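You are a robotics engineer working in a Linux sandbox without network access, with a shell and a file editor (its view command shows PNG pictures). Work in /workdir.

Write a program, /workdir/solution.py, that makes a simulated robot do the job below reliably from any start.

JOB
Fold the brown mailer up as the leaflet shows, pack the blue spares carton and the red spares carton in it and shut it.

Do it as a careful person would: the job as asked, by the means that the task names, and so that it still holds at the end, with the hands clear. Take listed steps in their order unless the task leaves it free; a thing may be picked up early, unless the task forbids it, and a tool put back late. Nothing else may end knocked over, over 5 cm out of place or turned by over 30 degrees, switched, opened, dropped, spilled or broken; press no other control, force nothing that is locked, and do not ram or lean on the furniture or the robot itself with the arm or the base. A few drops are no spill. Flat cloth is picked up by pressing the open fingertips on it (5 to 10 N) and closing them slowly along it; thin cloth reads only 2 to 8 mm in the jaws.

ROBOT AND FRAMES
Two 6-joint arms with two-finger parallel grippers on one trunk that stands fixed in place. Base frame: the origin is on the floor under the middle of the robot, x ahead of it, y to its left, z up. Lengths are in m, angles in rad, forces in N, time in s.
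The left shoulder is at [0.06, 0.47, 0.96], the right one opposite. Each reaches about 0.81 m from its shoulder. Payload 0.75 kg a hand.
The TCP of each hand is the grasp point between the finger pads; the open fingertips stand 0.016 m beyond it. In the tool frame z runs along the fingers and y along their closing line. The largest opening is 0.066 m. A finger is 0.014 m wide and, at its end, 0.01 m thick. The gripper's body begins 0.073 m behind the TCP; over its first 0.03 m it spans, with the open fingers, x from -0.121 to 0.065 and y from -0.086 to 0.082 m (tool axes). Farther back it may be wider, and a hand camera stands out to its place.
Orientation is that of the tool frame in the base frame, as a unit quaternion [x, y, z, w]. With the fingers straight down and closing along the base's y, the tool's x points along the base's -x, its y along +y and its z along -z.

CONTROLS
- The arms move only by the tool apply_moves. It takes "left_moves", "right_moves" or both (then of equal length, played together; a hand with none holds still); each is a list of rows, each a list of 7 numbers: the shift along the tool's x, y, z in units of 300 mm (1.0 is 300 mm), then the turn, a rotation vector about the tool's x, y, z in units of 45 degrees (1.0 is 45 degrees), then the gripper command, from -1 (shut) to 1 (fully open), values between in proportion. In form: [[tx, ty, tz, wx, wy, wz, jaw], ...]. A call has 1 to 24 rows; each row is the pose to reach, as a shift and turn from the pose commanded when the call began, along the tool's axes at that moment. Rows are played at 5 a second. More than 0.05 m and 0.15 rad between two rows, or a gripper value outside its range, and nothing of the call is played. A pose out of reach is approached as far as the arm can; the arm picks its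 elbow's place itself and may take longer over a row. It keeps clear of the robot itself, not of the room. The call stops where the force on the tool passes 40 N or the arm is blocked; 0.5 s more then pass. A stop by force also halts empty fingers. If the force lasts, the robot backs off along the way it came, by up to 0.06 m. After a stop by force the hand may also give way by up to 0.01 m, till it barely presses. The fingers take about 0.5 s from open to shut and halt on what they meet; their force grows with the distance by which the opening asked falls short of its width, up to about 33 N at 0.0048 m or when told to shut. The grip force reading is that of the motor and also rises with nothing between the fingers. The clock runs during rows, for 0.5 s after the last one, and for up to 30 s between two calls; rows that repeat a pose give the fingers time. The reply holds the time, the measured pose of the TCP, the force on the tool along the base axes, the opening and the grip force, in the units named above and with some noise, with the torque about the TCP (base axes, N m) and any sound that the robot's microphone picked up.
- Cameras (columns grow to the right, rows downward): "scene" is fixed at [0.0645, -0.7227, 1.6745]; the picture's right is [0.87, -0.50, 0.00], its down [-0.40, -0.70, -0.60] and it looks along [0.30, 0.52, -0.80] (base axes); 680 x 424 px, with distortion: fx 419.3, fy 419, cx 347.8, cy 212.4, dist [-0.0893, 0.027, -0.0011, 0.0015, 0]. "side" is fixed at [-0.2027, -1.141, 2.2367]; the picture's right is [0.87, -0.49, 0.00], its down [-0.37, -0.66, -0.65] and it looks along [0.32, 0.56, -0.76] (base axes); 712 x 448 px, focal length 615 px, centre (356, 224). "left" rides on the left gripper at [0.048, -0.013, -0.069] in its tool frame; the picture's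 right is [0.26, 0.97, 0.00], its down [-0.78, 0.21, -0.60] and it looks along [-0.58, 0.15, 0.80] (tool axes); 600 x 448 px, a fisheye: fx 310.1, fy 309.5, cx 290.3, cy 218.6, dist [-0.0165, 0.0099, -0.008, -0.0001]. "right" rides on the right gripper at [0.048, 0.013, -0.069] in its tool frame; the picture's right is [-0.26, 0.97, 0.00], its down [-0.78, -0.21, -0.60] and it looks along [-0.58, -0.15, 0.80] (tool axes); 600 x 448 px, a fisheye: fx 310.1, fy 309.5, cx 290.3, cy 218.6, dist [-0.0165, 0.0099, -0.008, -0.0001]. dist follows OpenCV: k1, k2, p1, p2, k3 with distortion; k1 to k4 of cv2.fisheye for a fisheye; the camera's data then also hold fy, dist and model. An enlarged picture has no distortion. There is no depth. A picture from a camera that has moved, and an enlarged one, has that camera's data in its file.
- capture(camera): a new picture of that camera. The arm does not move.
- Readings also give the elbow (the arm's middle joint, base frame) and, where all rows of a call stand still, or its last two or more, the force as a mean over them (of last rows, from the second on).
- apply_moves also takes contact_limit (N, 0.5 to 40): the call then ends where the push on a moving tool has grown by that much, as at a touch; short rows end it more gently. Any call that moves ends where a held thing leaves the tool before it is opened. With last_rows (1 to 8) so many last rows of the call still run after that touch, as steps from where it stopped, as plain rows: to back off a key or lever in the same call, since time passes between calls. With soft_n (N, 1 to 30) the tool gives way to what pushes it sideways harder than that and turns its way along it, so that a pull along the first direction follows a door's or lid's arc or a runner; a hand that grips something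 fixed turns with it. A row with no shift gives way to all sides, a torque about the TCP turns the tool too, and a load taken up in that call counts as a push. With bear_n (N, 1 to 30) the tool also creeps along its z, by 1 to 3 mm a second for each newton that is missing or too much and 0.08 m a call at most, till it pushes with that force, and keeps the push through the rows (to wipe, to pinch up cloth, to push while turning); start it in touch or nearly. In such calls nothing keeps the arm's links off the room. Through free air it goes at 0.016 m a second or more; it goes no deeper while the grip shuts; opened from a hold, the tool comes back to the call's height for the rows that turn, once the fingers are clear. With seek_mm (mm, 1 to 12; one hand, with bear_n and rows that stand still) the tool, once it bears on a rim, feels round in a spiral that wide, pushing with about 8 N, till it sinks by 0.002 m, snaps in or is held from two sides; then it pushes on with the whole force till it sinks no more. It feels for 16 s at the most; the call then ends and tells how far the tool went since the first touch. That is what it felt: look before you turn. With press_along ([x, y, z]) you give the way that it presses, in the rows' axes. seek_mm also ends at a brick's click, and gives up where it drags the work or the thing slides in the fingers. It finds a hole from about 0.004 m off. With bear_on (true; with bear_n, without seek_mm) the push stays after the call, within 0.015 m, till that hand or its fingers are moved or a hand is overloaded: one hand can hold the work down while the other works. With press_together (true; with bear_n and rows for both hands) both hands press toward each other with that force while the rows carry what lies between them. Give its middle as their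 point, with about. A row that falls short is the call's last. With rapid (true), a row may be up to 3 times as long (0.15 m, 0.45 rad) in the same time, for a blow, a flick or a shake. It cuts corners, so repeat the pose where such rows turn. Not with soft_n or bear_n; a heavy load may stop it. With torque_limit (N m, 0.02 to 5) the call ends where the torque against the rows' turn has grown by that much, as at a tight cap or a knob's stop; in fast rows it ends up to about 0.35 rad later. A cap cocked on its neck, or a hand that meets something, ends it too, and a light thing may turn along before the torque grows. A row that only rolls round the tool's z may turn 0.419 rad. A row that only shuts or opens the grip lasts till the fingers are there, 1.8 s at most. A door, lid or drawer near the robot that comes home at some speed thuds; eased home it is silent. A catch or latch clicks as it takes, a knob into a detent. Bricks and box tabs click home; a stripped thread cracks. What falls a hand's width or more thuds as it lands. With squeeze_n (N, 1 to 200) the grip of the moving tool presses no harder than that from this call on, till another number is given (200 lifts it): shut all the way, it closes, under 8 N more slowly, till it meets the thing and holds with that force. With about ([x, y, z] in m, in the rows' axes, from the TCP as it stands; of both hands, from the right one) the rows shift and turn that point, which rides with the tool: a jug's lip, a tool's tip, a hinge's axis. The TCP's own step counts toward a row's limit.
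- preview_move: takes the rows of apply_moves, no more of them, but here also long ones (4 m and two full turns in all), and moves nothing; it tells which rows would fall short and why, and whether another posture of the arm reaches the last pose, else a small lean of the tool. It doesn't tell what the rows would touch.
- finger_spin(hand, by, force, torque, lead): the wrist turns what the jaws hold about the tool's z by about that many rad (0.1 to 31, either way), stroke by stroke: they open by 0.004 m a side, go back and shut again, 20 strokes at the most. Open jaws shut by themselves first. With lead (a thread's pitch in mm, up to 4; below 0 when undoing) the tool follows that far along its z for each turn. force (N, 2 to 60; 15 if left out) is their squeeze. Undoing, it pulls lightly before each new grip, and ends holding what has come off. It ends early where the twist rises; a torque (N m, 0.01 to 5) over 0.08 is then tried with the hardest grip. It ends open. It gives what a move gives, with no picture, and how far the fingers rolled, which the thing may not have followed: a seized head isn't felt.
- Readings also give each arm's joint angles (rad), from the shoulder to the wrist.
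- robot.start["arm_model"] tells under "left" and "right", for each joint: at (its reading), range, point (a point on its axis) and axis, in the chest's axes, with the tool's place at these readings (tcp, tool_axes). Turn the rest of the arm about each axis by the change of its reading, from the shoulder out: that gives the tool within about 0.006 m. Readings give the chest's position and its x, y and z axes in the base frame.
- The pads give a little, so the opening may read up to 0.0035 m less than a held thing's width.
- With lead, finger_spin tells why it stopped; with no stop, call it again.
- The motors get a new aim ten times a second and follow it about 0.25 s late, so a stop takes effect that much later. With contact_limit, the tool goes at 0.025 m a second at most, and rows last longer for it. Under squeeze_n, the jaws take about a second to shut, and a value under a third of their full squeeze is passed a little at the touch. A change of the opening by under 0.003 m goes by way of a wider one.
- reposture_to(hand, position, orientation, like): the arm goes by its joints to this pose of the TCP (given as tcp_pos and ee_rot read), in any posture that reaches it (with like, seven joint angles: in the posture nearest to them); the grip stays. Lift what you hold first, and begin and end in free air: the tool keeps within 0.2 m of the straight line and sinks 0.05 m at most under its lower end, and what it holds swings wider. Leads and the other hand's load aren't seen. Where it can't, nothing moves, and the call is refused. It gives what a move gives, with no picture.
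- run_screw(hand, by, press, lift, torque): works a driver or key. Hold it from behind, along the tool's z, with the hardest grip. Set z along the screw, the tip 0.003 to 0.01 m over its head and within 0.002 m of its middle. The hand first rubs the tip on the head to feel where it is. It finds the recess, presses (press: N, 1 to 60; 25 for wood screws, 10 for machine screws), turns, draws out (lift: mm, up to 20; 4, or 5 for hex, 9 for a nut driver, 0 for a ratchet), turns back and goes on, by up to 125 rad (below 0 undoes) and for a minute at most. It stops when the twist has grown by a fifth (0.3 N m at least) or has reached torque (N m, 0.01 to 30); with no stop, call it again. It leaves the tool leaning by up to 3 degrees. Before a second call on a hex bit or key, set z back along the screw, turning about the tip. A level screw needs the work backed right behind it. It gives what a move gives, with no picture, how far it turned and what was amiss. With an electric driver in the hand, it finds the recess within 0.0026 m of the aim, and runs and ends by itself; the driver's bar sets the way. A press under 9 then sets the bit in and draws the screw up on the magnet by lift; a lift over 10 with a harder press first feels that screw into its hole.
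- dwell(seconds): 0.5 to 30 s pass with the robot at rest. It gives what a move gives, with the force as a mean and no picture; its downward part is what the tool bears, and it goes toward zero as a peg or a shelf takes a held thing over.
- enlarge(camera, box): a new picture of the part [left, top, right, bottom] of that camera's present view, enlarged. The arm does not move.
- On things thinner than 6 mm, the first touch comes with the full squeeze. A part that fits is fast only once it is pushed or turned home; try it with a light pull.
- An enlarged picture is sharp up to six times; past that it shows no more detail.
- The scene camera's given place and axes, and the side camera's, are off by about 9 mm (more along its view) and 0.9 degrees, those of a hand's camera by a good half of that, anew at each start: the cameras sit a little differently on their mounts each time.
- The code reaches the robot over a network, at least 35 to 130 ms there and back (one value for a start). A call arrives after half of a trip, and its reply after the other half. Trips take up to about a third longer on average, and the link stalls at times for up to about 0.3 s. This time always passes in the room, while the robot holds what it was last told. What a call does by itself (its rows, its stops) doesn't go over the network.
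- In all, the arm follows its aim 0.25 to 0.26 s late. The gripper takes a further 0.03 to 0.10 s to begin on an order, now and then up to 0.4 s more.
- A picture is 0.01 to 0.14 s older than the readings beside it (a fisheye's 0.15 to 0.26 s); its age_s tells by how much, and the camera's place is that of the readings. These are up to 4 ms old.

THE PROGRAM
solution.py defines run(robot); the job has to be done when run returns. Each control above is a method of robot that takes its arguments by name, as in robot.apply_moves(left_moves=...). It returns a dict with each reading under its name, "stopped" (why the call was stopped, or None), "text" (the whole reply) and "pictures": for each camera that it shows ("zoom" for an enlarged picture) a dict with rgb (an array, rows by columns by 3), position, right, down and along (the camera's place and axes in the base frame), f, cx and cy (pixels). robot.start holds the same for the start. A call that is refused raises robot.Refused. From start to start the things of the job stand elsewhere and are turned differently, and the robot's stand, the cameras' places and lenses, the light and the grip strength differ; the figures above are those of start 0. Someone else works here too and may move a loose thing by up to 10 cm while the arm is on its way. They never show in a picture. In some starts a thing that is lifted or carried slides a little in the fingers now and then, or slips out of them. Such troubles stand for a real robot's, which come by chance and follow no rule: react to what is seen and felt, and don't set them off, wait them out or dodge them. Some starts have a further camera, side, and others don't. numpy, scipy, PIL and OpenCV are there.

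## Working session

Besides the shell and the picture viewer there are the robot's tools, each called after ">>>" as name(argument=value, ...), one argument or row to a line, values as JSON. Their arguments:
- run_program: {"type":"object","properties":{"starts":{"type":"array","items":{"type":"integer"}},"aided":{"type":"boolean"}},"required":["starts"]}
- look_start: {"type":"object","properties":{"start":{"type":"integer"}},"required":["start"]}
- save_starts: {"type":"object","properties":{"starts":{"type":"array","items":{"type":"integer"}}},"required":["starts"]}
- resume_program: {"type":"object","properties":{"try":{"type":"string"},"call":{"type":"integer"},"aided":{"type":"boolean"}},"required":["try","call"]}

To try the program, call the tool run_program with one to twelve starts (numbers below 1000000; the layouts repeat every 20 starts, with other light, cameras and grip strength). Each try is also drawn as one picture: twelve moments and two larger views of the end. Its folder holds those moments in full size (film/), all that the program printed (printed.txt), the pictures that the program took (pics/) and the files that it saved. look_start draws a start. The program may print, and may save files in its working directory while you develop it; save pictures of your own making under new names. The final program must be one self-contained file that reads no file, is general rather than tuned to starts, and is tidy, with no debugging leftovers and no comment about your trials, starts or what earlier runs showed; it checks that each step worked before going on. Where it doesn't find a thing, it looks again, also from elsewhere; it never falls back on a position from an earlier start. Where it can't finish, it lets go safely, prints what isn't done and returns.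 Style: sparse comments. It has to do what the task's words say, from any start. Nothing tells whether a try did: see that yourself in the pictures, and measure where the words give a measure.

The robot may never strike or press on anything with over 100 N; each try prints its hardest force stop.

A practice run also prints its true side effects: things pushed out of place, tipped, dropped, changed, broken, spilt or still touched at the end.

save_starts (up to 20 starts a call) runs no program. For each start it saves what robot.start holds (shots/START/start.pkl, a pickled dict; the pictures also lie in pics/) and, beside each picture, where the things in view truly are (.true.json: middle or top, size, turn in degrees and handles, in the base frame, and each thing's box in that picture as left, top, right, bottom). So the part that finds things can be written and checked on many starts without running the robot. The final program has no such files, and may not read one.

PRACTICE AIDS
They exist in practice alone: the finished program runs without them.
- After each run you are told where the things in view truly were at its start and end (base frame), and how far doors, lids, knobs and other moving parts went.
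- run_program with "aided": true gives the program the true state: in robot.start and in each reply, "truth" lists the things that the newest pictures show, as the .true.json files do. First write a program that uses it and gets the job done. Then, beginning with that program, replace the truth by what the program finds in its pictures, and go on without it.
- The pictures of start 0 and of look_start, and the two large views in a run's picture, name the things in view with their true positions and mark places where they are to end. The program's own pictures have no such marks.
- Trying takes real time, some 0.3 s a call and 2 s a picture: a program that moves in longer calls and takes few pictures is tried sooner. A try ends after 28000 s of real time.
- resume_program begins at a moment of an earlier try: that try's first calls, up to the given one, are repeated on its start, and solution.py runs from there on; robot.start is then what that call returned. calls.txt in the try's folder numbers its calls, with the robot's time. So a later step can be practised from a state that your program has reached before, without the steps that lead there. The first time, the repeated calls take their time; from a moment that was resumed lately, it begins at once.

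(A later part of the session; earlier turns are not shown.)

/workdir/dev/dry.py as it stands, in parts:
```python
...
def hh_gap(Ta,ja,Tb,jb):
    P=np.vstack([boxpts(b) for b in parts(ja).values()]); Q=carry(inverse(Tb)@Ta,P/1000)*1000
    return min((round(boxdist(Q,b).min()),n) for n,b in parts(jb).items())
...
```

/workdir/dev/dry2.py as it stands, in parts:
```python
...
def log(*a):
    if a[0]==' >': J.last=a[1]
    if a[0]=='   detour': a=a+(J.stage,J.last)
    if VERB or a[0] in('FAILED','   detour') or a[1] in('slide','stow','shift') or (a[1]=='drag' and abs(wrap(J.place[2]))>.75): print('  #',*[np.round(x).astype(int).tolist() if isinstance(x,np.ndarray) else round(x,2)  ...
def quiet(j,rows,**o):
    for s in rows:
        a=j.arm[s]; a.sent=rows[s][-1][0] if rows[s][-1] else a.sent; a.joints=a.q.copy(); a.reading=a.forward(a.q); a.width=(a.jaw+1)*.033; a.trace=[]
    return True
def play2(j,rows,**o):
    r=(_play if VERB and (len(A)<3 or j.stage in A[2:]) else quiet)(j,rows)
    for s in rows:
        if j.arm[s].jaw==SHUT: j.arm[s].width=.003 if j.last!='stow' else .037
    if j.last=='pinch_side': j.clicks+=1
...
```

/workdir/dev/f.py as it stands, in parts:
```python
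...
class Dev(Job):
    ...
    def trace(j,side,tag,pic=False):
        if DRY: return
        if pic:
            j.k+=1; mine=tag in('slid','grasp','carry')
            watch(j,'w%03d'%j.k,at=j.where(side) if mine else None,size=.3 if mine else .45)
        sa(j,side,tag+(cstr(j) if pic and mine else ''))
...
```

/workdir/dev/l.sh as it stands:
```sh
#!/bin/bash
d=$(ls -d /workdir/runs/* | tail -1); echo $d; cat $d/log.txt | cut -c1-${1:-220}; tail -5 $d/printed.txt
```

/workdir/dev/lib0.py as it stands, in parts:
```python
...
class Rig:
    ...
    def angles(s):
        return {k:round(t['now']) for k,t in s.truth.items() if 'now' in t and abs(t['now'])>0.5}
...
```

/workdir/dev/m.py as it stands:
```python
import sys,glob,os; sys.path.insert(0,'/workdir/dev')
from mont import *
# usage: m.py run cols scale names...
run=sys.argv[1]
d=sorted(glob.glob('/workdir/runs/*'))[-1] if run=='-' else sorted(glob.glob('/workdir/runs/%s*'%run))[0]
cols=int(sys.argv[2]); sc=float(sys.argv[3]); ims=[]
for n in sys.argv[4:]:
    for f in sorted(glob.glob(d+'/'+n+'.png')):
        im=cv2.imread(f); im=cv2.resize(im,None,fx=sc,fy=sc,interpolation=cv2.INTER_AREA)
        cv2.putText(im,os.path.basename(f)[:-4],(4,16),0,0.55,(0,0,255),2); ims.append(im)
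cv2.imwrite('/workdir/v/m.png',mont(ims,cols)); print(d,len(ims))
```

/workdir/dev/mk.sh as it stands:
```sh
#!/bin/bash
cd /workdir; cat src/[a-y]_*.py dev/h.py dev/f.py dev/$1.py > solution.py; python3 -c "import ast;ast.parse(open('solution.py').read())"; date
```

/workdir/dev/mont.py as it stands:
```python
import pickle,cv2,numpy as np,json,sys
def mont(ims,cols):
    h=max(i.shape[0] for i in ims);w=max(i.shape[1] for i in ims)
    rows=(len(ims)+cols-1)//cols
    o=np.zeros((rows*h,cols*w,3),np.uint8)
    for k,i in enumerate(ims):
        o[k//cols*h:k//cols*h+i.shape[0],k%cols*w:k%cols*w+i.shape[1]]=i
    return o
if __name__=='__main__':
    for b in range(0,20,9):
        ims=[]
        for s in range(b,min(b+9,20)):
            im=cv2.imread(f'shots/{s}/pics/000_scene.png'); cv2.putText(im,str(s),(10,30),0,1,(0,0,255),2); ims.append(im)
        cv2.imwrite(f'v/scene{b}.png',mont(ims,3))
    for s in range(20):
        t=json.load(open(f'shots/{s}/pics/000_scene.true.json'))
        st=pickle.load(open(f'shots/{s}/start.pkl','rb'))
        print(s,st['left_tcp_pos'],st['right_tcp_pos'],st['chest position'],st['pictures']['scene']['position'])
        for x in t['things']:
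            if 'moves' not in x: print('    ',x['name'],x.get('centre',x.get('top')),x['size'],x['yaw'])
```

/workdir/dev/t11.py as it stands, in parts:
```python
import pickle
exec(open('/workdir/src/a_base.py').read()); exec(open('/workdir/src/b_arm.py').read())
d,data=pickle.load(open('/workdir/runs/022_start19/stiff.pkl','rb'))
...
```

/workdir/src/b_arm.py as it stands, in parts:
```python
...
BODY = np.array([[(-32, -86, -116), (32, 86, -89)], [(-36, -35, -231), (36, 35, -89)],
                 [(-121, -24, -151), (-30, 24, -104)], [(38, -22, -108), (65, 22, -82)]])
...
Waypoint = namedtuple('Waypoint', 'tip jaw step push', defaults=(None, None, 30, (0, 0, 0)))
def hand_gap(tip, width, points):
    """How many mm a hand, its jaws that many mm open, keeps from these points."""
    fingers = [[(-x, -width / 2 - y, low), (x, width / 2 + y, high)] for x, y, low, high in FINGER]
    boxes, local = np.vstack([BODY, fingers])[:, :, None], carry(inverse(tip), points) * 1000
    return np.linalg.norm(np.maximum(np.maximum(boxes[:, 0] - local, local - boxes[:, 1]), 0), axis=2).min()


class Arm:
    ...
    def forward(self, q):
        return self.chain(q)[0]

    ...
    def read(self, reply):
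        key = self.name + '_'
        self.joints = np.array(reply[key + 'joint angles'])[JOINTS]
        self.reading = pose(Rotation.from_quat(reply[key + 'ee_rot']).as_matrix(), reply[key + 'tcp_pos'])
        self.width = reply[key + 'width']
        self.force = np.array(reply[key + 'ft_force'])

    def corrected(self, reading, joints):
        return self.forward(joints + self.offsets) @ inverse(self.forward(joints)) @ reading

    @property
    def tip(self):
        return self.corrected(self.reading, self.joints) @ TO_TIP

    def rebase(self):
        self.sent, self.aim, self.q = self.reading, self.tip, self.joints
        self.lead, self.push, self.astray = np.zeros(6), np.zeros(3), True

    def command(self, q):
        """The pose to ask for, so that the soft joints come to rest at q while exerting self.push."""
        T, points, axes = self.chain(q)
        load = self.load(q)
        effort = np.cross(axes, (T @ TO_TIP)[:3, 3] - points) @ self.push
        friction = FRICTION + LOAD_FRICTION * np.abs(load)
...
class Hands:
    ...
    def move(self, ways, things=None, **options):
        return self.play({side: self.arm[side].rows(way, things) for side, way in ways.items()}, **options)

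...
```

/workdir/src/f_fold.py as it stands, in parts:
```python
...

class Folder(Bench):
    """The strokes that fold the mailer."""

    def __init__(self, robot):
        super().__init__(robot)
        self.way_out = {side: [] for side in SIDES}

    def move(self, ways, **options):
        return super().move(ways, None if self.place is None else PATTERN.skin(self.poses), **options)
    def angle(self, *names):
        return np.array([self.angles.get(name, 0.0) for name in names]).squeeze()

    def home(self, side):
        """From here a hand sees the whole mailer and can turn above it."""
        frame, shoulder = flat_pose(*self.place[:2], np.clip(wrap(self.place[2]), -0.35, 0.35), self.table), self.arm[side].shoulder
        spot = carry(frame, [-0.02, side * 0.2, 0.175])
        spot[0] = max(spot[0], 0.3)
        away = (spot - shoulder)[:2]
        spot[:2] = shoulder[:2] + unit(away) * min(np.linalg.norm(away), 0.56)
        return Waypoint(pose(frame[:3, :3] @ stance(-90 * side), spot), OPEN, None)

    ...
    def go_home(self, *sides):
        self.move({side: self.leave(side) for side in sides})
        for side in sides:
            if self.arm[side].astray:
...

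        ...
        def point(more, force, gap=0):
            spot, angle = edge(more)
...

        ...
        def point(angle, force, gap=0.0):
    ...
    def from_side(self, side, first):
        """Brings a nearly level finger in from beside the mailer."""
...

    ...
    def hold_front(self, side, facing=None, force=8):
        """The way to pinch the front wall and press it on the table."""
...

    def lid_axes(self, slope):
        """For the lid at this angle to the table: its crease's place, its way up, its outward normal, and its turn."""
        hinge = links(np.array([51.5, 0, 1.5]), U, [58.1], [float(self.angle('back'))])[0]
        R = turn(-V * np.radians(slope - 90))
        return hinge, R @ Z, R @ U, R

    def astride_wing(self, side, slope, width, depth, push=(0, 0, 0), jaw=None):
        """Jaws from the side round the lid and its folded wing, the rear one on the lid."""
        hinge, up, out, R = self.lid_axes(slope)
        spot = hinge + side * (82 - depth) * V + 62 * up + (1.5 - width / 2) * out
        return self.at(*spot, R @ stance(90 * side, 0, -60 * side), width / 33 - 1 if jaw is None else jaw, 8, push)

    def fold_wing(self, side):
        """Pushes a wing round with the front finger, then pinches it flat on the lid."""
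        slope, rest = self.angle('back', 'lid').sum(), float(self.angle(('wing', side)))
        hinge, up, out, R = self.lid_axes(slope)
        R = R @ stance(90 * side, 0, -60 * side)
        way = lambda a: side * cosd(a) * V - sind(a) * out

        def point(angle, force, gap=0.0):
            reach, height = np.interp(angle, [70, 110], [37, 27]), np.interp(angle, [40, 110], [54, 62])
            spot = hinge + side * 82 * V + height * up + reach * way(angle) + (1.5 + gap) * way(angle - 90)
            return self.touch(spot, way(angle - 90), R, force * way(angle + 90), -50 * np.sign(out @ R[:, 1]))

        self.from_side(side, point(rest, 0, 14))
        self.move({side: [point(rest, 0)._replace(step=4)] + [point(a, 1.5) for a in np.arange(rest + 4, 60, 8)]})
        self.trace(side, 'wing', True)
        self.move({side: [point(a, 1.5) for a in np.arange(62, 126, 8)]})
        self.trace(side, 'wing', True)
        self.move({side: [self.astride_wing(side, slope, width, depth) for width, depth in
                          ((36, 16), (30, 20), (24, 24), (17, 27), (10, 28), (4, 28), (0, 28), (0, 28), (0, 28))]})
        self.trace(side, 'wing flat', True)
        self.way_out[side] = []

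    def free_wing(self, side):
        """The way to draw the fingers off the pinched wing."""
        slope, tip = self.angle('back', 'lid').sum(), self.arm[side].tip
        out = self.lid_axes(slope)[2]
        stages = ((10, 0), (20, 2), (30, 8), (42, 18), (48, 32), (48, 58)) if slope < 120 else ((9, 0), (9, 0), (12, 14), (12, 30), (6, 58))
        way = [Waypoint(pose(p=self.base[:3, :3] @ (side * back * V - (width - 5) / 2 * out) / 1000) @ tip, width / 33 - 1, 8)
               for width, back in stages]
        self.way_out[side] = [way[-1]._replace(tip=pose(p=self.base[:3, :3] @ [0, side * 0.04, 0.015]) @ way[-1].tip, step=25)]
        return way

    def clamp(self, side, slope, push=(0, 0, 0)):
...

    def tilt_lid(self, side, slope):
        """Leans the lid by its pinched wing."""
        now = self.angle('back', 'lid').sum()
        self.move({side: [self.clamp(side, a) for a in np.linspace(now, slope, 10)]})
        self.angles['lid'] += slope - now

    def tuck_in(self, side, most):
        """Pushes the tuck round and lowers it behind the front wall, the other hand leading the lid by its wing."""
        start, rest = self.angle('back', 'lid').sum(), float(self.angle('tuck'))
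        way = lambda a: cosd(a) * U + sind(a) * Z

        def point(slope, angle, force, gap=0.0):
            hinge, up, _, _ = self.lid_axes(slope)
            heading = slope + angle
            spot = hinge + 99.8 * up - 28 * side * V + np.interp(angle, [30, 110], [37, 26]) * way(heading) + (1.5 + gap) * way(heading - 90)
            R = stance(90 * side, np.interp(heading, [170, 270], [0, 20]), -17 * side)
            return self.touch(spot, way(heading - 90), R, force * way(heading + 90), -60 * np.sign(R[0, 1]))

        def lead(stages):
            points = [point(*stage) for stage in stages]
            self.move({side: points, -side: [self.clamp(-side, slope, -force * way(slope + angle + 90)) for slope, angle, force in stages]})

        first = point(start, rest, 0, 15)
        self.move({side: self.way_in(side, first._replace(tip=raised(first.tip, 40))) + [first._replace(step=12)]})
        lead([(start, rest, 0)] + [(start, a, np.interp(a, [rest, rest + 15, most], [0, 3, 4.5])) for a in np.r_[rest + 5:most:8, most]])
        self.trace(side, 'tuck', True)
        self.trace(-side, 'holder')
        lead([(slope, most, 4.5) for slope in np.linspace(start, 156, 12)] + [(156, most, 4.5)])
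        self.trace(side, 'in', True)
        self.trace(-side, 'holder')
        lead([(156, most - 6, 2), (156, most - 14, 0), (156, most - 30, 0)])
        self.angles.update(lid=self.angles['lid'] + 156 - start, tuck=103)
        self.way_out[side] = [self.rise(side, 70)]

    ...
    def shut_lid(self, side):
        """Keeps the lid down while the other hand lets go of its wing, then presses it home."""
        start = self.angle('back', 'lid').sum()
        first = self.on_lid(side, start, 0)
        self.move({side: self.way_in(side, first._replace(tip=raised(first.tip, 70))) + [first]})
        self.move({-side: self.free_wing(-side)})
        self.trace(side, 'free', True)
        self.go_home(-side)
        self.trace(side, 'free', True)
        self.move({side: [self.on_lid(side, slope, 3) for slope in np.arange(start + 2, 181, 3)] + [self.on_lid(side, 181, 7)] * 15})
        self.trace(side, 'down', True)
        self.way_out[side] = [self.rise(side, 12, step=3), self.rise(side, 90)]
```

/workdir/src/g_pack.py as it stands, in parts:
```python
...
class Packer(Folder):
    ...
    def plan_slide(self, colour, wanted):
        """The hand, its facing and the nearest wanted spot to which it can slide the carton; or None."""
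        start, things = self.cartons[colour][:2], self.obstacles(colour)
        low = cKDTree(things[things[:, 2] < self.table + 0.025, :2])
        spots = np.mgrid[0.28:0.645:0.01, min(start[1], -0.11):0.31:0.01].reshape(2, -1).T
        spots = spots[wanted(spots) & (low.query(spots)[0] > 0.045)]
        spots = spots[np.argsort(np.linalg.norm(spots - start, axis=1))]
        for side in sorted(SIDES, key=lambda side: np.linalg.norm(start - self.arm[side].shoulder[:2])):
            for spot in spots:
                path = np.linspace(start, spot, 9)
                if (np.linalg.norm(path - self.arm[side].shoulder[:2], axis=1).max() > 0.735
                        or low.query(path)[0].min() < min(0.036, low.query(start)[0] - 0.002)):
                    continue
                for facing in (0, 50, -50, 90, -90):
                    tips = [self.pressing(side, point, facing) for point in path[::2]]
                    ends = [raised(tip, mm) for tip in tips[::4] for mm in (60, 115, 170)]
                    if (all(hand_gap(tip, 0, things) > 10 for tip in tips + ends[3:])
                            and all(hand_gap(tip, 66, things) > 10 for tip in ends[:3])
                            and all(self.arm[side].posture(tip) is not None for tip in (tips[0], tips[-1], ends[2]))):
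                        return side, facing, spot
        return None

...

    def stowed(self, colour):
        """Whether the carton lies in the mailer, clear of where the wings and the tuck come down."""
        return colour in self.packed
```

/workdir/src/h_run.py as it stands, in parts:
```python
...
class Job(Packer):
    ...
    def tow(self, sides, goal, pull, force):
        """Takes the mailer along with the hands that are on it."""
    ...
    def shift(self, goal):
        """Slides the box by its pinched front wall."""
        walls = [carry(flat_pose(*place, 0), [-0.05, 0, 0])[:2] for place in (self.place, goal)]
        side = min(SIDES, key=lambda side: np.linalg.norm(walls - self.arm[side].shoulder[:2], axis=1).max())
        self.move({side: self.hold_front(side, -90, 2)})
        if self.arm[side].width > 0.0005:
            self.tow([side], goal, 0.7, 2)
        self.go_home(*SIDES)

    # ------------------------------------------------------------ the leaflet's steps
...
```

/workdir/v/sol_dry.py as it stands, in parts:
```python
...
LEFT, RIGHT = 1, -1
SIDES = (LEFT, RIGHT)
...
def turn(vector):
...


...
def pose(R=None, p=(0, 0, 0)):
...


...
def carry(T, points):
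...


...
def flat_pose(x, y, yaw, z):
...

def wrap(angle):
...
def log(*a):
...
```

```bash
cd /workdir; dev/l.sh 200; python3 dev/m.py - 6 0.45 'w*'
```

```text
/workdir/runs/062_start19
## o055 270 OK 0.70 at [380, 70, 3] moved [0, 0, 0]  err -3 2 1 B=85 F=88 Lid=8 T=-3
   c056 blue True  [628.0, -110.0, 158.0] true (array([ 625., -107.,  748.]), 157.0, 0)
   c057 red True  [525.0, -147.0, 321.0] true (array([ 524., -144.,  748.]), -38.0, 0)
== pack
   c058 blue True  [628.0, -110.0, 158.0] true (array([ 625., -107.,  748.]), 157.0, 0)
   c059 red True  [525.0, -147.0, 321.0] true (array([ 524., -144.,  748.]), -38.0, 0)
 > shift [350.0, 70.0, 785.4]
   detour left [301.7, 38.7, 892.2]
   detour left [300.0, 251.0, 915.8]
   TEXT 273 stopped in row 15 (left hand): the force on the tool passed its limit at 40 N (the readings are from after the stop) (hand on the other arm); the commanded pose is now the measured one
## o060 278 OK 0.72 at [344, 65, 44] moved [-6, -5, -1]  err -3 1 1 B=88 F=87 Lid=3
 > stow red 5.61 32
   c061 red True  [526.0, -148.0, 321.0] true (array([ 524., -144.,  748.]), -38.0, 0)
   w062 grasp b[625 -107 748 157 t0] r[523 -145 749 -38 t0] r [-16.0, -283.2, 3.3] e [-1.6, -1.7, -1.7] w 34.1 g 32.9 Lid=5 lBE=89 lFE=89 lI=97 lO=90 lTp=82 rI=98 rO=90 rTp=82  | box err -3 1 1.4 tilt
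   w063 carry b[625 -107 748 157 t0] r[312 81 752 44 t1] r [-8.0, 29.8, 5.9] e [-2.7, -2.2, -4.1] w 34.1 g 32.6 B=86 F=88 Lid=5 lBE=89 lFE=89 lI=97 lO=90 lTp=82 rI=98 rO=90 rTp=82  | box err -3 1 1.4 
   c064 red True in [-13.0, 44.0, 180.0] true (array([312.,  81., 751.]), 44.0, 0)
## o065 295 OK 0.72 at [344, 65, 44] moved [0, 0, 0]  err -3 1 1 B=88 F=88 Lid=3
 > slide blue -1 0 [430.0, -110.1]
   c066 blue True  [628.0, -109.0, 157.0] true (array([ 625., -107.,  748.]), 157.0, 0)
   w067 slid b[422 -106 748 169 t0] r[312 81 751 44 t0] r [-58.4, -181.5, 18.1] e [0.2, 4.4, 0.1] w 0.3 g 25.6 B=86 F=88 Lid=5 lI=97 lO=90 lTp=82 rI=98 rO=90 rTp=82  | box err -3 1 1.3 tilt 0
   c068 blue True  [425.0, -108.0, 169.0] true (array([ 422., -107.,  748.]), 169.0, 0)
## o069 307 OK 0.69 at [344, 65, 44] moved [0, 0, 0]  err -3 1 1 B=88 F=87 Lid=3
 > stow blue 6.09 -32.0
   c070 blue True  [425.0, -109.0, 170.0] true (array([ 422., -107.,  748.]), 169.0, 0)
   w071 grasp b[422 -107 748 169 t0] r[312 81 751 44 t0] r [-60.6, -183.4, 4.2] e [0.3, -0.4, -0.8] w 38.2 g 32.7 F=88 Lid=5 lBE=89 lO=90 lTp=82 rBE=89 rI=98 rO=90 rTp=82  | box err -3 1 1.4 tilt 0
   w072 carry b[357 38 753 -136 t0] r[312 81 751 44 t0] r [-5.9, -31.7, 9.1] e [-0.6, 0.3, -0.9] w 38.2 g 32.9 B=86 F=88 Lid=5 lFE=89 lI=97 lO=90 lTp=82 rBE=89 rI=98 rO=90 rTp=82  | box err -3 1 1.4 t
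   c073 blue True in [-9.0, -32.0, 181.0] true (array([357.,  38., 751.]), -136.0, 0)
## o074 324 OK 0.71 at [344, 65, 44] moved [0, 0, 0]  err -3 1 1 B=88 F=88 Lid=3
CHECKPOINT turn_in_wing call 324 t 660.8
== turn_in_wing
 > shift [375.0, 60.0, 139.6]
   detour left [300.0, 251.0, 915.8]
   detour left [294.8, 34.5, 892.2]
   TEXT 325 stopped in row 18 (left hand): the force on the tool passed its limit at 40 N (the readings are from after the stop) (hand on the other arm); the commanded pose is now the measured one
## o075 332 OK 0.80 at [357, 115, 39] moved [-18, 55, 31]  err -4 2 1 B=85 F=89 Lid=4
 > shift [375.0, 60.0, 139.6]
   detour left [327.4, 255.3, 915.8]
   detour left [307.2, 90.2, 892.3]
## o076 338 OK 0.70 at [376, 60, 9] moved [1, 0, 1]  err -4 2 0 B=84 F=90 Lid=6 T=-3
## o077 342 OK 0.74 at [377, 59, 8] moved [1, -1, 0]  err -4 3 1 B=84 F=89 Lid=6 T=-4
 > fold_wing 1
   w078 wing l [67.5, 111.9, 108.6] e [3.6, 2.5, 0.0] w 50.4 g 0.0 B=91 F=90 Lid=10 lBE=90 lFE=89 lO=90 lTp=82 lW=16 rBE=90 rI=97 rO=90 rTp=82  | box err -4 3 0.6 tilt 1
   w079 wing l [73.6, 84.5, 115.1] e [14.9, 10.3, -0.1] w 50.0 g 0.1 B=91 F=91 Lid=9 lBE=90 lFE=90 lI=97 lTp=82 lW=19 rBE=90 rI=97 rO=90 rTp=82  | box err -4 3 0.6 tilt 2
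   w080 wing flat l [59.9, 55.0, 120.4] e [0.2, 1.0, -0.8] w 0.2 g 26.0 B=91 F=91 Lid=6 lBE=90 lFE=90 lTp=82 lW=8 rBE=90 rI=97 rO=90 rTp=82  | box err -5 3 1.6 tilt 2
## o081 356 OK 0.63 at [366, 64, 11] moved [-11, 5, 2]  err -2 4 1 TILT2 B=90 F=91 Lid=12(6) T=-6 lW=6
   detour right [324.1, 39.8, 892.3]
   detour right [383.4, -136.0, 915.8]
## o082 361 OK 0.61 at [367, 65, 10] moved [1, 1, -1]  err -3 2 1 B=87 F=92 Lid=11(4) T=-6(-1) lW=11
## o083 365 OK 0.72 at [365, 63, 9] moved [-3, -2, -1]  err -2 4 1 TILT1 B=86(91) F=91 Lid=13(4) T=-6 lW=11
 > fold_wing 1
   w084 wing l [50.9, 109.1, 108.6] e [-0.3, 1.2, -0.6] w 49.8 g 0.0 B=91 F=91 Lid=9 lFE=90 lI=97 lO=90 lTp=82 lW=48 rI=97 rO=90 rTp=82  | box err -2 4 1.0 tilt 1
   w085 wing l [46.9, 76.8, 113.4] e [0.8, 2.7, -1.4] w 50.2 g 0.4 B=91 F=91 Lid=4 lFE=90 lI=97 lO=90 lTp=82 lW=117 rI=97 rO=90 rTp=82  | box err -2 3 1.0 tilt 2
   w086 wing flat l [45.0, 58.4, 116.4] e [-1.1, 4.4, -4.5] w 5.1 g 32.5 B=91 F=90 Lid=6 lFE=90 lI=97 lO=90 lTp=82 lW=172 rI=97 rO=90 rTp=82  | box err 0 2 -0.0 tilt 1
## o087 379 OK 0.70 at [368, 62, 9] moved [4, -1, 0]  err -3 3 1 B=89 F=90 Lid=9 T=-5 lW=100
CHECKPOINT shut call 379 t 791.6
== shut
## o088 384 OK 0.63 at [368, 63, 9] moved [0, 0, 0]  err -3 2 1 B=89 F=90 Lid=9 T=-5(0) lW=101
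## o089 388 OK 0.65 at [368, 64, 8] moved [0, 2, -1]  err -5 1 2 B=86(90) F=89 Lid=15(6) T=-5 lW=100
 > fold_wing -1
   w090 wing r [54.7, -111.6, 113.3] e [3.0, -2.2, 4.2] w 49.3 g 0.1 B=91 F=90 Lid=11 lI=97 lO=90 lTp=82 lW=100 rFE=90 rI=97 rO=90 rTp=82 rW=39  | box err -5 1 1.8 tilt 0
   w091 wing r [48.1, -77.8, 113.9] e [2.8, -3.7, -0.6] w 49.9 g 0.2 B=91 F=90 Lid=6 lI=97 lO=90 lTp=82 rFE=90 rI=97 rO=90 rTp=82 rW=115  | box err -5 1 1.8 tilt 0
   w092 wing flat r [46.9, -62.1, 115.6] e [1.7, -8.1, -5.0] w 5.1 g 32.6 B=89 F=90 Lid=10 lI=97 lO=90 lTp=82 rBE=89 rI=97 rO=90 rTp=82 rW=172  | box err -3 3 2.8 tilt 0
   detour left [312.8, 66.0, 892.3]
   detour left [319.9, 259.4, 915.8]
## o093 401 OK 0.80 at [369, 72, 7] moved [1, 8, -1]  err -3 3 1 B=91 F=86 Lid=37 T=-3 lW=103 rW=172
 > tuck_in 1 118
   w094 tuck l [7.4, -29.3, 126.8] e [1.4, 2.4, 2.2] w 60.3 g 2.2 B=91 F=85 Lid=35 T=116 lI=97 lTp=83 lW=100 rFE=89 rI=96 rO=90 rTp=83 rW=172  | box err -3 9 -1.1 tilt 0
    holder r [16.5, -58.5, 104.7] e [4.4, -4.5, -3.6] w 4.1 g 33.0 B=91 F=85 Lid=35 T=116 lI=97 lTp=83 lW=100 rFE=89 rI=96 rO=90 rTp=83 rW=172  | box err -3 9 -1.1 tilt 0
   w095 in l [-11.2, -27.4, 85.4] e [1.1, 0.3, 0.8] w 60.3 g 3.1 B=91 F=85 Lid=65 T=116 lI=97 lTp=83 lW=100 rFE=89 rI=96 rO=90 rTp=83 rW=172  | box err -0 9 -4.1 tilt 0
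    holder r [-0.9, -58.4, 81.7] e [5.5, -4.4, -2.7] w 4.1 g 32.7 B=91 F=85 Lid=65 T=116 lI=97 lTp=83 lW=100 rFE=89 rI=96 rO=90 rTp=83 rW=172  | box err -0 9 -4.1 tilt 0
## o096 412 OK 0.71 at [370, 78, 3] moved [1, 6, -4]  err -3 3 1 B=91 F=86 Lid=66 T=96(100) lW=104(99) rW=173
 > shut_lid 1
   w097 free l [-16.0, 2.5, 93.4] e [-1.9, -1.5, 0.1] w 0.0 g 25.6 B=91 F=83 Lid=66 T=98 lI=97 lTp=83 lW=100 rFE=89 rI=96 rO=90 rTp=83 rW=103  | box err -4 -4 -0.1 tilt 0
   w098 free l [-16.2, 2.6, 92.9] e [-2.1, -1.4, -0.4] w 0.0 g 25.1 B=91 F=83 Lid=66 T=98 lFE=89 lI=97 lO=90 lTp=83 lW=100 rI=96 rTp=83 rW=103  | box err -4 -4 -0.1 tilt 0
   w099 down l [-29.6, 5.6, 58.9] e [1.1, 1.7, -2.3] w 0.0 g 25.4 B=91 F=83 Lid=91 T=88 lFE=89 lI=97 lO=90 lTp=83 lW=100 rI=96 rTp=83 rW=103  | box err -12 -1 -0.1 tilt 0
## o100 426 OK 0.76 at [361, 75, 2] moved [-9, -3, -1]  err -3 2 1 B=90 F=93 Lid=84(91) T=88 lW=105(99) rW=101
DONE t 902.0 calls 426
/workdir/runs/062_start19 36
```

View /workdir/v/m.png

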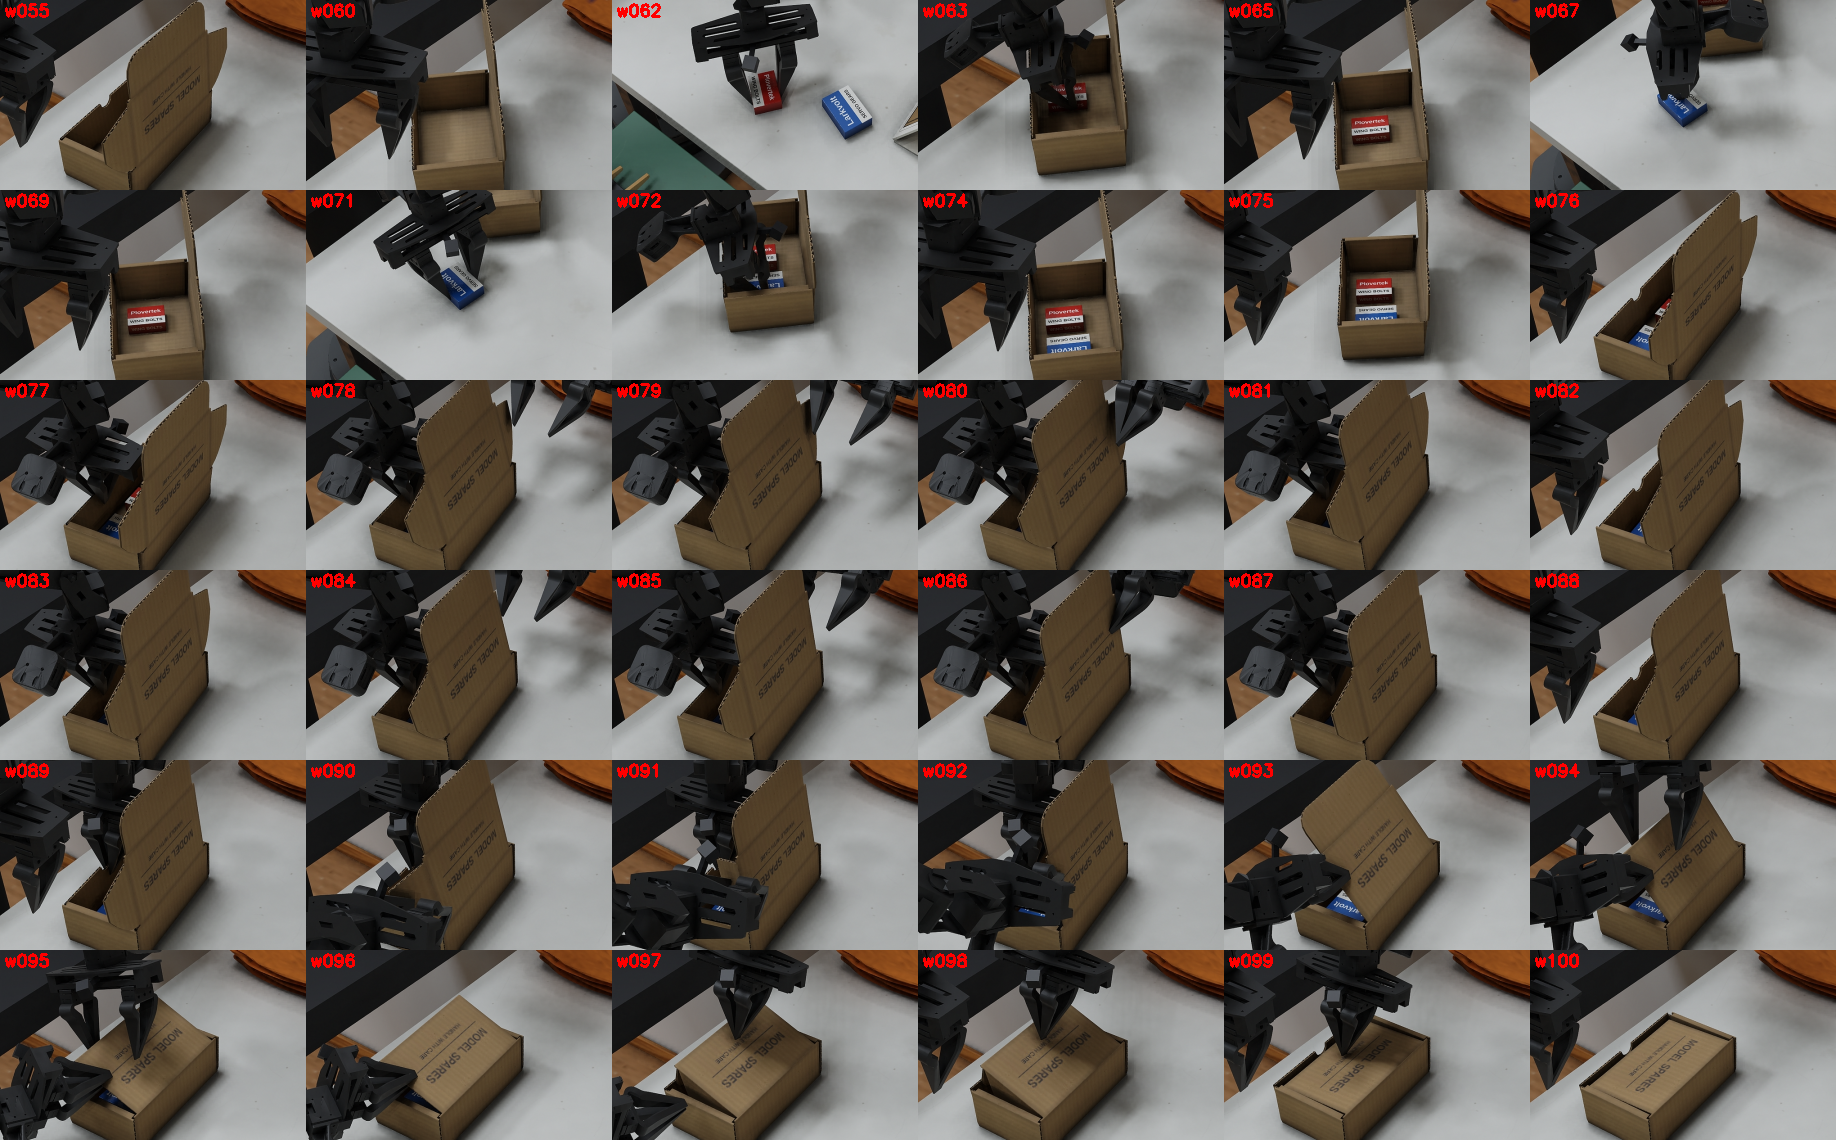

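```bash
cd /workdir; python3 - <<'E'
s=open('src/b_arm.py').read()
s=s.replace('''    def rebase(self):''','''    def hull(self):
        """Points all over the hand's body."""
        shares = np.mgrid[0:1:5j, 0:1:7j, 0:1:4j].reshape(3, -1).T
        return carry(self.aim, np.vstack([low + (high - low) * shares for low, high in BODY]) / 1000)

    def rebase(self):''')
open('src/b_arm.py','w').write(s)

s=open('src/f_fold.py').read()
old=s[s.index("    def lid_axes(self, slope):"):s.index("    def astride_wing(")]
new='''    @property
    def slope(self):
        """The lid's angle to the table; any push from behind brings it a little past upright."""
        return max(self.angle('back', 'lid').sum(), 98)

'''
s=s.replace(old,new)
s=s.replace("self.lid_axes(","lid_axes(").replace("self.angle('back', 'lid').sum(), float(","self.slope, float(").replace("slope, tip = self.angle('back', 'lid').sum(),","slope, tip = self.slope,")
s=s.replace("start = self.angle('back', 'lid').sum()","start = self.slope")
s=s.replace('''        now = self.angle('back', 'lid').sum()
        self.move({side: [self.clamp(side, a) for a in np.linspace(now, slope, 10)]})
        self.angles['lid'] += slope - now''','''        self.move({side: [self.clamp(side, a) for a in np.linspace(self.slope, slope, 10)]})
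        self.angles.update(back=90.5, lid=slope - 90.5)''')
s=s.replace("self.angles.update(lid=self.angles['lid'] + 156 - start, tuck=103)","self.angles.update(back=90.5, lid=156 - 90.5, tuck=103)")
s=s.replace("self.from_side(side, point(rest, 0, 14))\n        self.move({side: [point(rest, 0)._replace(step=4)] + [point(a, 1.5)","self.from_side(side, point(rest, 0, 26))\n        self.move({side: [point(rest, 0)._replace(step=5)] + [point(a, 1.5)")
s=s.replace('''class Folder(Bench):''','''def lid_axes(slope):
    """For the lid at this angle to the table: its crease's place, its way up, its outward normal, and its turn."""
    R = turn(-V * np.radians(slope - 90))
    return np.array([51, 0, 59.6]), R @ Z, R @ U, R


class Folder(Bench):''')
open('src/f_fold.py','w').write(s)

s=open('src/g_pack.py').read()
s=s.replace('''        for side in sorted(SIDES, key=lambda side: np.linalg.norm(start - self.arm[side].shoulder[:2])):
            for spot in spots:''','''        for side in sorted(SIDES, key=lambda side: np.linalg.norm(start - self.arm[side].shoulder[:2])):
            other = self.arm[-side].hull()
            for spot in spots:''')
s=s.replace('''                            and all(hand_gap(tip, 66, things) > 10 for tip in ends[:3])
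''','''                            and all(hand_gap(tip, 66, things) > 10 for tip in ends[:3])
                            and all(hand_gap(tip, 66, other) > 30 for tip in ends)
''')
s=s[:s.index("\n    def stowed(self, colour):")]
open('src/g_pack.py','w').write(s)

s=open('src/h_run.py').read()
old=s[s.index("        walls = [carry("):s.index("        self.move({side: self.hold_front(side, -90, 2)})")]
new='''        walls = [carry(flat_pose(*place, 0), [-0.05, 0, 0])[:2] for place in (self.place, goal)]
        side = RIGHT if np.linalg.norm(walls - self.arm[RIGHT].shoulder[:2], axis=1).max() < 0.6 else LEFT
        if side == LEFT:
            self.move({RIGHT: [Waypoint(pose(p=(0, -0.14, 0)) @ self.home(RIGHT).tip)]})
'''
s=s.replace(old,new)
s=s.replace('''            self.tow([side], goal, 0.7, 2)
        self.go_home(*SIDES)''','''            self.tow([side], goal, 0.7, 2)
        self.go_home(side)
        self.go_home(-side)''')
open('src/h_run.py','w').write(s)

s=open('dev/dry2.py').read()
s=s.replace('''def quiet(j,rows,**o):
''','''def quiet(j,rows,**o):
    n=max(len(j.arm[s].trace) for s in rows); hh=(999,)
    for k in list(range(0,n,2))+[n-1]:
        cur={s:(j.arm[s].trace[min(k,len(j.arm[s].trace)-1)] if s in rows and j.arm[s].trace else (j.arm[s].q,j.arm[s].jaw)) for s in SIDES}
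        T={s:j.arm[s].forward(cur[s][0]+j.arm[s].offsets) for s in SIDES}
        if np.linalg.norm(T[1][:3,3]-T[-1][:3,3])<.33: hh=min(hh,hh_gap(T[LEFT],cur[LEFT][1],T[RIGHT],cur[RIGHT][1]))
    if hh[0]<22: print('  HH',hh,j.stage,j.last,list(rows))
''')
s=s.replace("a[0] in('FAILED','   detour')","a[0] in('FAILED',)")
open('dev/dry2.py','w').write(s)
E
dev/mk.sh all; (python3 dev/dry2.py 0,2,6,8 > v/dryA.txt 2>&1 &) ; python3 dev/dry2.py 12,14,17,19 > v/dryB.txt 2>&1; sleep 10; cat v/dryA.txt v/dryB.txt | grep -v '#'
```

```text
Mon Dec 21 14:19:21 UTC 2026
start 0 [0.39 0.15 0.35] [ 0.54 -0.16  1.55] [ 0.56 -0.    2.76]
  HH (16, 'rail') raise_front lift_front [-1]
  HH (16, 'rail') raise_front lift_front [-1]
  HH (16, 'rail') raise_front lift_front [-1]
  HH (16, 'rail') raise_front lift_front [-1]
  HH (16, 'rail') raise_front lift_front [-1]
  HH (20, 'rail') lock_right roll_side [1]
  HH (20, 'rail') lock_left roll_side [-1]
  HH (16, 'smallcam') pack stow [-1]
  HH (21, 'f10') shut tuck_in [1, -1]
  HH (17, 'f10') shut tuck_in [1, -1]
  HH (17, 'f10') shut tuck_in [1]
start 2 [0.35 0.13 0.61] [ 0.42 -0.15  0.52] [ 0.58 -0.14  1.69]
  HH (16, 'rail') raise_front lift_front [-1]
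  HH (16, 'rail') raise_front lift_front [-1]
  HH (16, 'rail') raise_front lift_front [-1]
  HH (16, 'rail') raise_front lift_front [-1]
  HH (16, 'rail') raise_front lift_front [-1]
  HH (20, 'rail') lock_right roll_side [1]
  HH (20, 'rail') lock_left roll_side [-1]
  HH (16, 'smallcam') pack stow [-1]
  HH (21, 'f10') shut tuck_in [1, -1]
  HH (17, 'f10') shut tuck_in [1, -1]
  HH (17, 'f10') shut tuck_in [1]
start 6 [0.43 0.15 2.53] [ 0.38 -0.14  1.19] [ 0.56 -0.12 -2.36]
  HH (16, 'rail') raise_front lift_front [-1]
  HH (16, 'rail') raise_front lift_front [-1]
  HH (16, 'rail') raise_front lift_front [-1]
  HH (16, 'rail') raise_front lift_front [-1]
  HH (16, 'rail') raise_front lift_front [-1]
  HH (20, 'rail') lock_right roll_side [1]
  HH (20, 'rail') lock_left roll_side [-1]
  HH (16, 'smallcam') pack stow [-1]
  HH (21, 'f10') shut tuck_in [1, -1]
  HH (17, 'f10') shut tuck_in [1, -1]
  HH (17, 'f10') shut tuck_in [1]
start 8 [ 0.35  0.13 -0.49] [0.65 0.11 2.83] [ 0.64 -0.07  1.36]
  HH (16, 'rail') raise_front lift_front [-1]
  HH (16, 'rail') raise_front lift_front [-1]
  HH (16, 'rail') raise_front lift_front [-1]
  HH (16, 'rail') raise_front lift_front [-1]
  HH (16, 'rail') raise_front lift_front [-1]
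  HH (20, 'rail') lock_right roll_side [1]
  HH (20, 'rail') lock_left roll_side [-1]
  HH (16, 'smallcam') pack stow [-1]
  HH (21, 'f10') shut tuck_in [1, -1]
  HH (17, 'f10') shut tuck_in [1, -1]
  HH (17, 'f10') shut tuck_in [1]
start 12 [ 0.4   0.21 -0.07] [ 0.52 -0.1  -1.76] [0.57 0.   2.34]
  HH (16, 'rail') raise_front lift_front [-1]
  HH (16, 'rail') raise_front lift_front [-1]
  HH (16, 'rail') raise_front lift_front [-1]
  HH (16, 'rail') raise_front lift_front [-1]
  HH (16, 'rail') raise_front lift_front [-1]
  HH (20, 'rail') lock_right roll_side [1]
  HH (20, 'rail') lock_left roll_side [-1]
  HH (16, 'smallcam') pack stow [-1]
  HH (21, 'f10') shut tuck_in [1, -1]
  HH (17, 'f10') shut tuck_in [1, -1]
  HH (17, 'f10') shut tuck_in [1]
start 14 [0.39 0.08 2.57] [ 0.56 -0.02  2.04] [ 0.55 -0.15  0.21]
  HH (16, 'rail') raise_front lift_front [-1]
  HH (16, 'rail') raise_front lift_front [-1]
  HH (16, 'rail') raise_front lift_front [-1]
  HH (16, 'rail') raise_front lift_front [-1]
  HH (16, 'rail') raise_front lift_front [-1]
  HH (20, 'rail') lock_right roll_side [1]
  HH (20, 'rail') lock_left roll_side [-1]
  HH (16, 'smallcam') pack stow [-1]
  HH (21, 'f10') shut tuck_in [1, -1]
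  HH (17, 'f10') shut tuck_in [1, -1]
  HH (17, 'f10') shut tuck_in [1]
start 17 [0.37 0.01 2.39] [ 0.59 -0.1  -1.31] [ 0.67 -0.18  0.59]
  HH (16, 'rail') raise_front lift_front [-1]
  HH (16, 'rail') raise_front lift_front [-1]
  HH (16, 'rail') raise_front lift_front [-1]
  HH (16, 'rail') raise_front lift_front [-1]
  HH (16, 'rail') raise_front lift_front [-1]
  HH (20, 'rail') lock_right roll_side [1]
  HH (20, 'rail') lock_left roll_side [-1]
  HH (16, 'smallcam') pack stow [-1]
  HH (21, 'f10') shut tuck_in [1, -1]
  HH (17, 'f10') shut tuck_in [1, -1]
  HH (17, 'f10') shut tuck_in [1]
start 19 [0.35 0.02 0.44] [ 0.62 -0.11  2.74] [ 0.52 -0.14 -0.66]
  HH (16, 'rail') raise_front lift_front [-1]
  HH (16, 'rail') raise_front lift_front [-1]
  HH (16, 'rail') raise_front lift_front [-1]
  HH (16, 'rail') raise_front lift_front [-1]
  HH (16, 'rail') raise_front lift_front [-1]
  HH (20, 'rail') lock_right roll_side [1]
  HH (20, 'rail') lock_left roll_side [-1]
  HH (16, 'smallcam') pack stow [-1]
  HH (21, 'f10') shut tuck_in [1, -1]
  HH (17, 'f10') shut tuck_in [1, -1]
  HH (17, 'f10') shut tuck_in [1]
```

```bash
cd /workdir; python3 - <<'E'
s=open('src/f_fold.py').read()
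old=s[s.index("        frame, shoulder = flat_pose("):s.index("        spot[0] = max(spot[0], 0.3)")]
new='''        yaw, shoulder = wrap(self.place[2]), self.arm[side].shoulder
        frame = flat_pose(*self.place[:2], np.clip(yaw, -0.35, 0.35), self.table)
        spot = carry(frame, [-0.02, side * np.interp(abs(yaw), [0.4, 0.75], [0.2, 0.23]), 0.175])
'''
s=s.replace(old,new); open('src/f_fold.py','w').write(s)
E
cat > dev/ll.sh <<'E'
#!/bin/bash
# usage: ll.sh run [width] [from-regex]
d=$(ls -d /workdir/runs/$1* | head -1); echo $d; if [ -n "$3" ]; then sed -n "/$3/,\$p" $d/log.txt; else cat $d/log.txt; fi | grep -v CHECKPOINT | cut -c1-${2:-200}; tail -4 $d/printed.txt
E
cat > dev/s.sh <<'E'
#!/bin/bash
# short summary of runs: s.sh first last
for n in $(seq $1 ${2:-$1}); do d=$(ls -d /workdir/runs/$(printf %03d $n)* | head -1); echo "$(basename $d): $(grep -E '^ >|^==|^FAILED|^DONE|stopped|BAD|TILT' $d/log.txt | sed -E 's/^ > ([a-z_]+).*/\1/; s/^== (.*)/[\1]/; s/.*TEXT ([0-9]+) (stopped[^(]*\([a-z ]*\): [a-z ]{0,30}).*/<\1 \2>/; s/^## (o[0-9]+).*BAD.*/BAD:\1/; s/^## (o[0-9]+).*(TILT[0-9]+).*/\2/' | uniq -c | awk '{c=$1; $1=""; printf "%s%s", $0, (c>1? "*" c : "")}')"; done
E
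chmod +x dev/*.sh; dev/mk.sh all
```

```text
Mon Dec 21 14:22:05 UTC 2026
```

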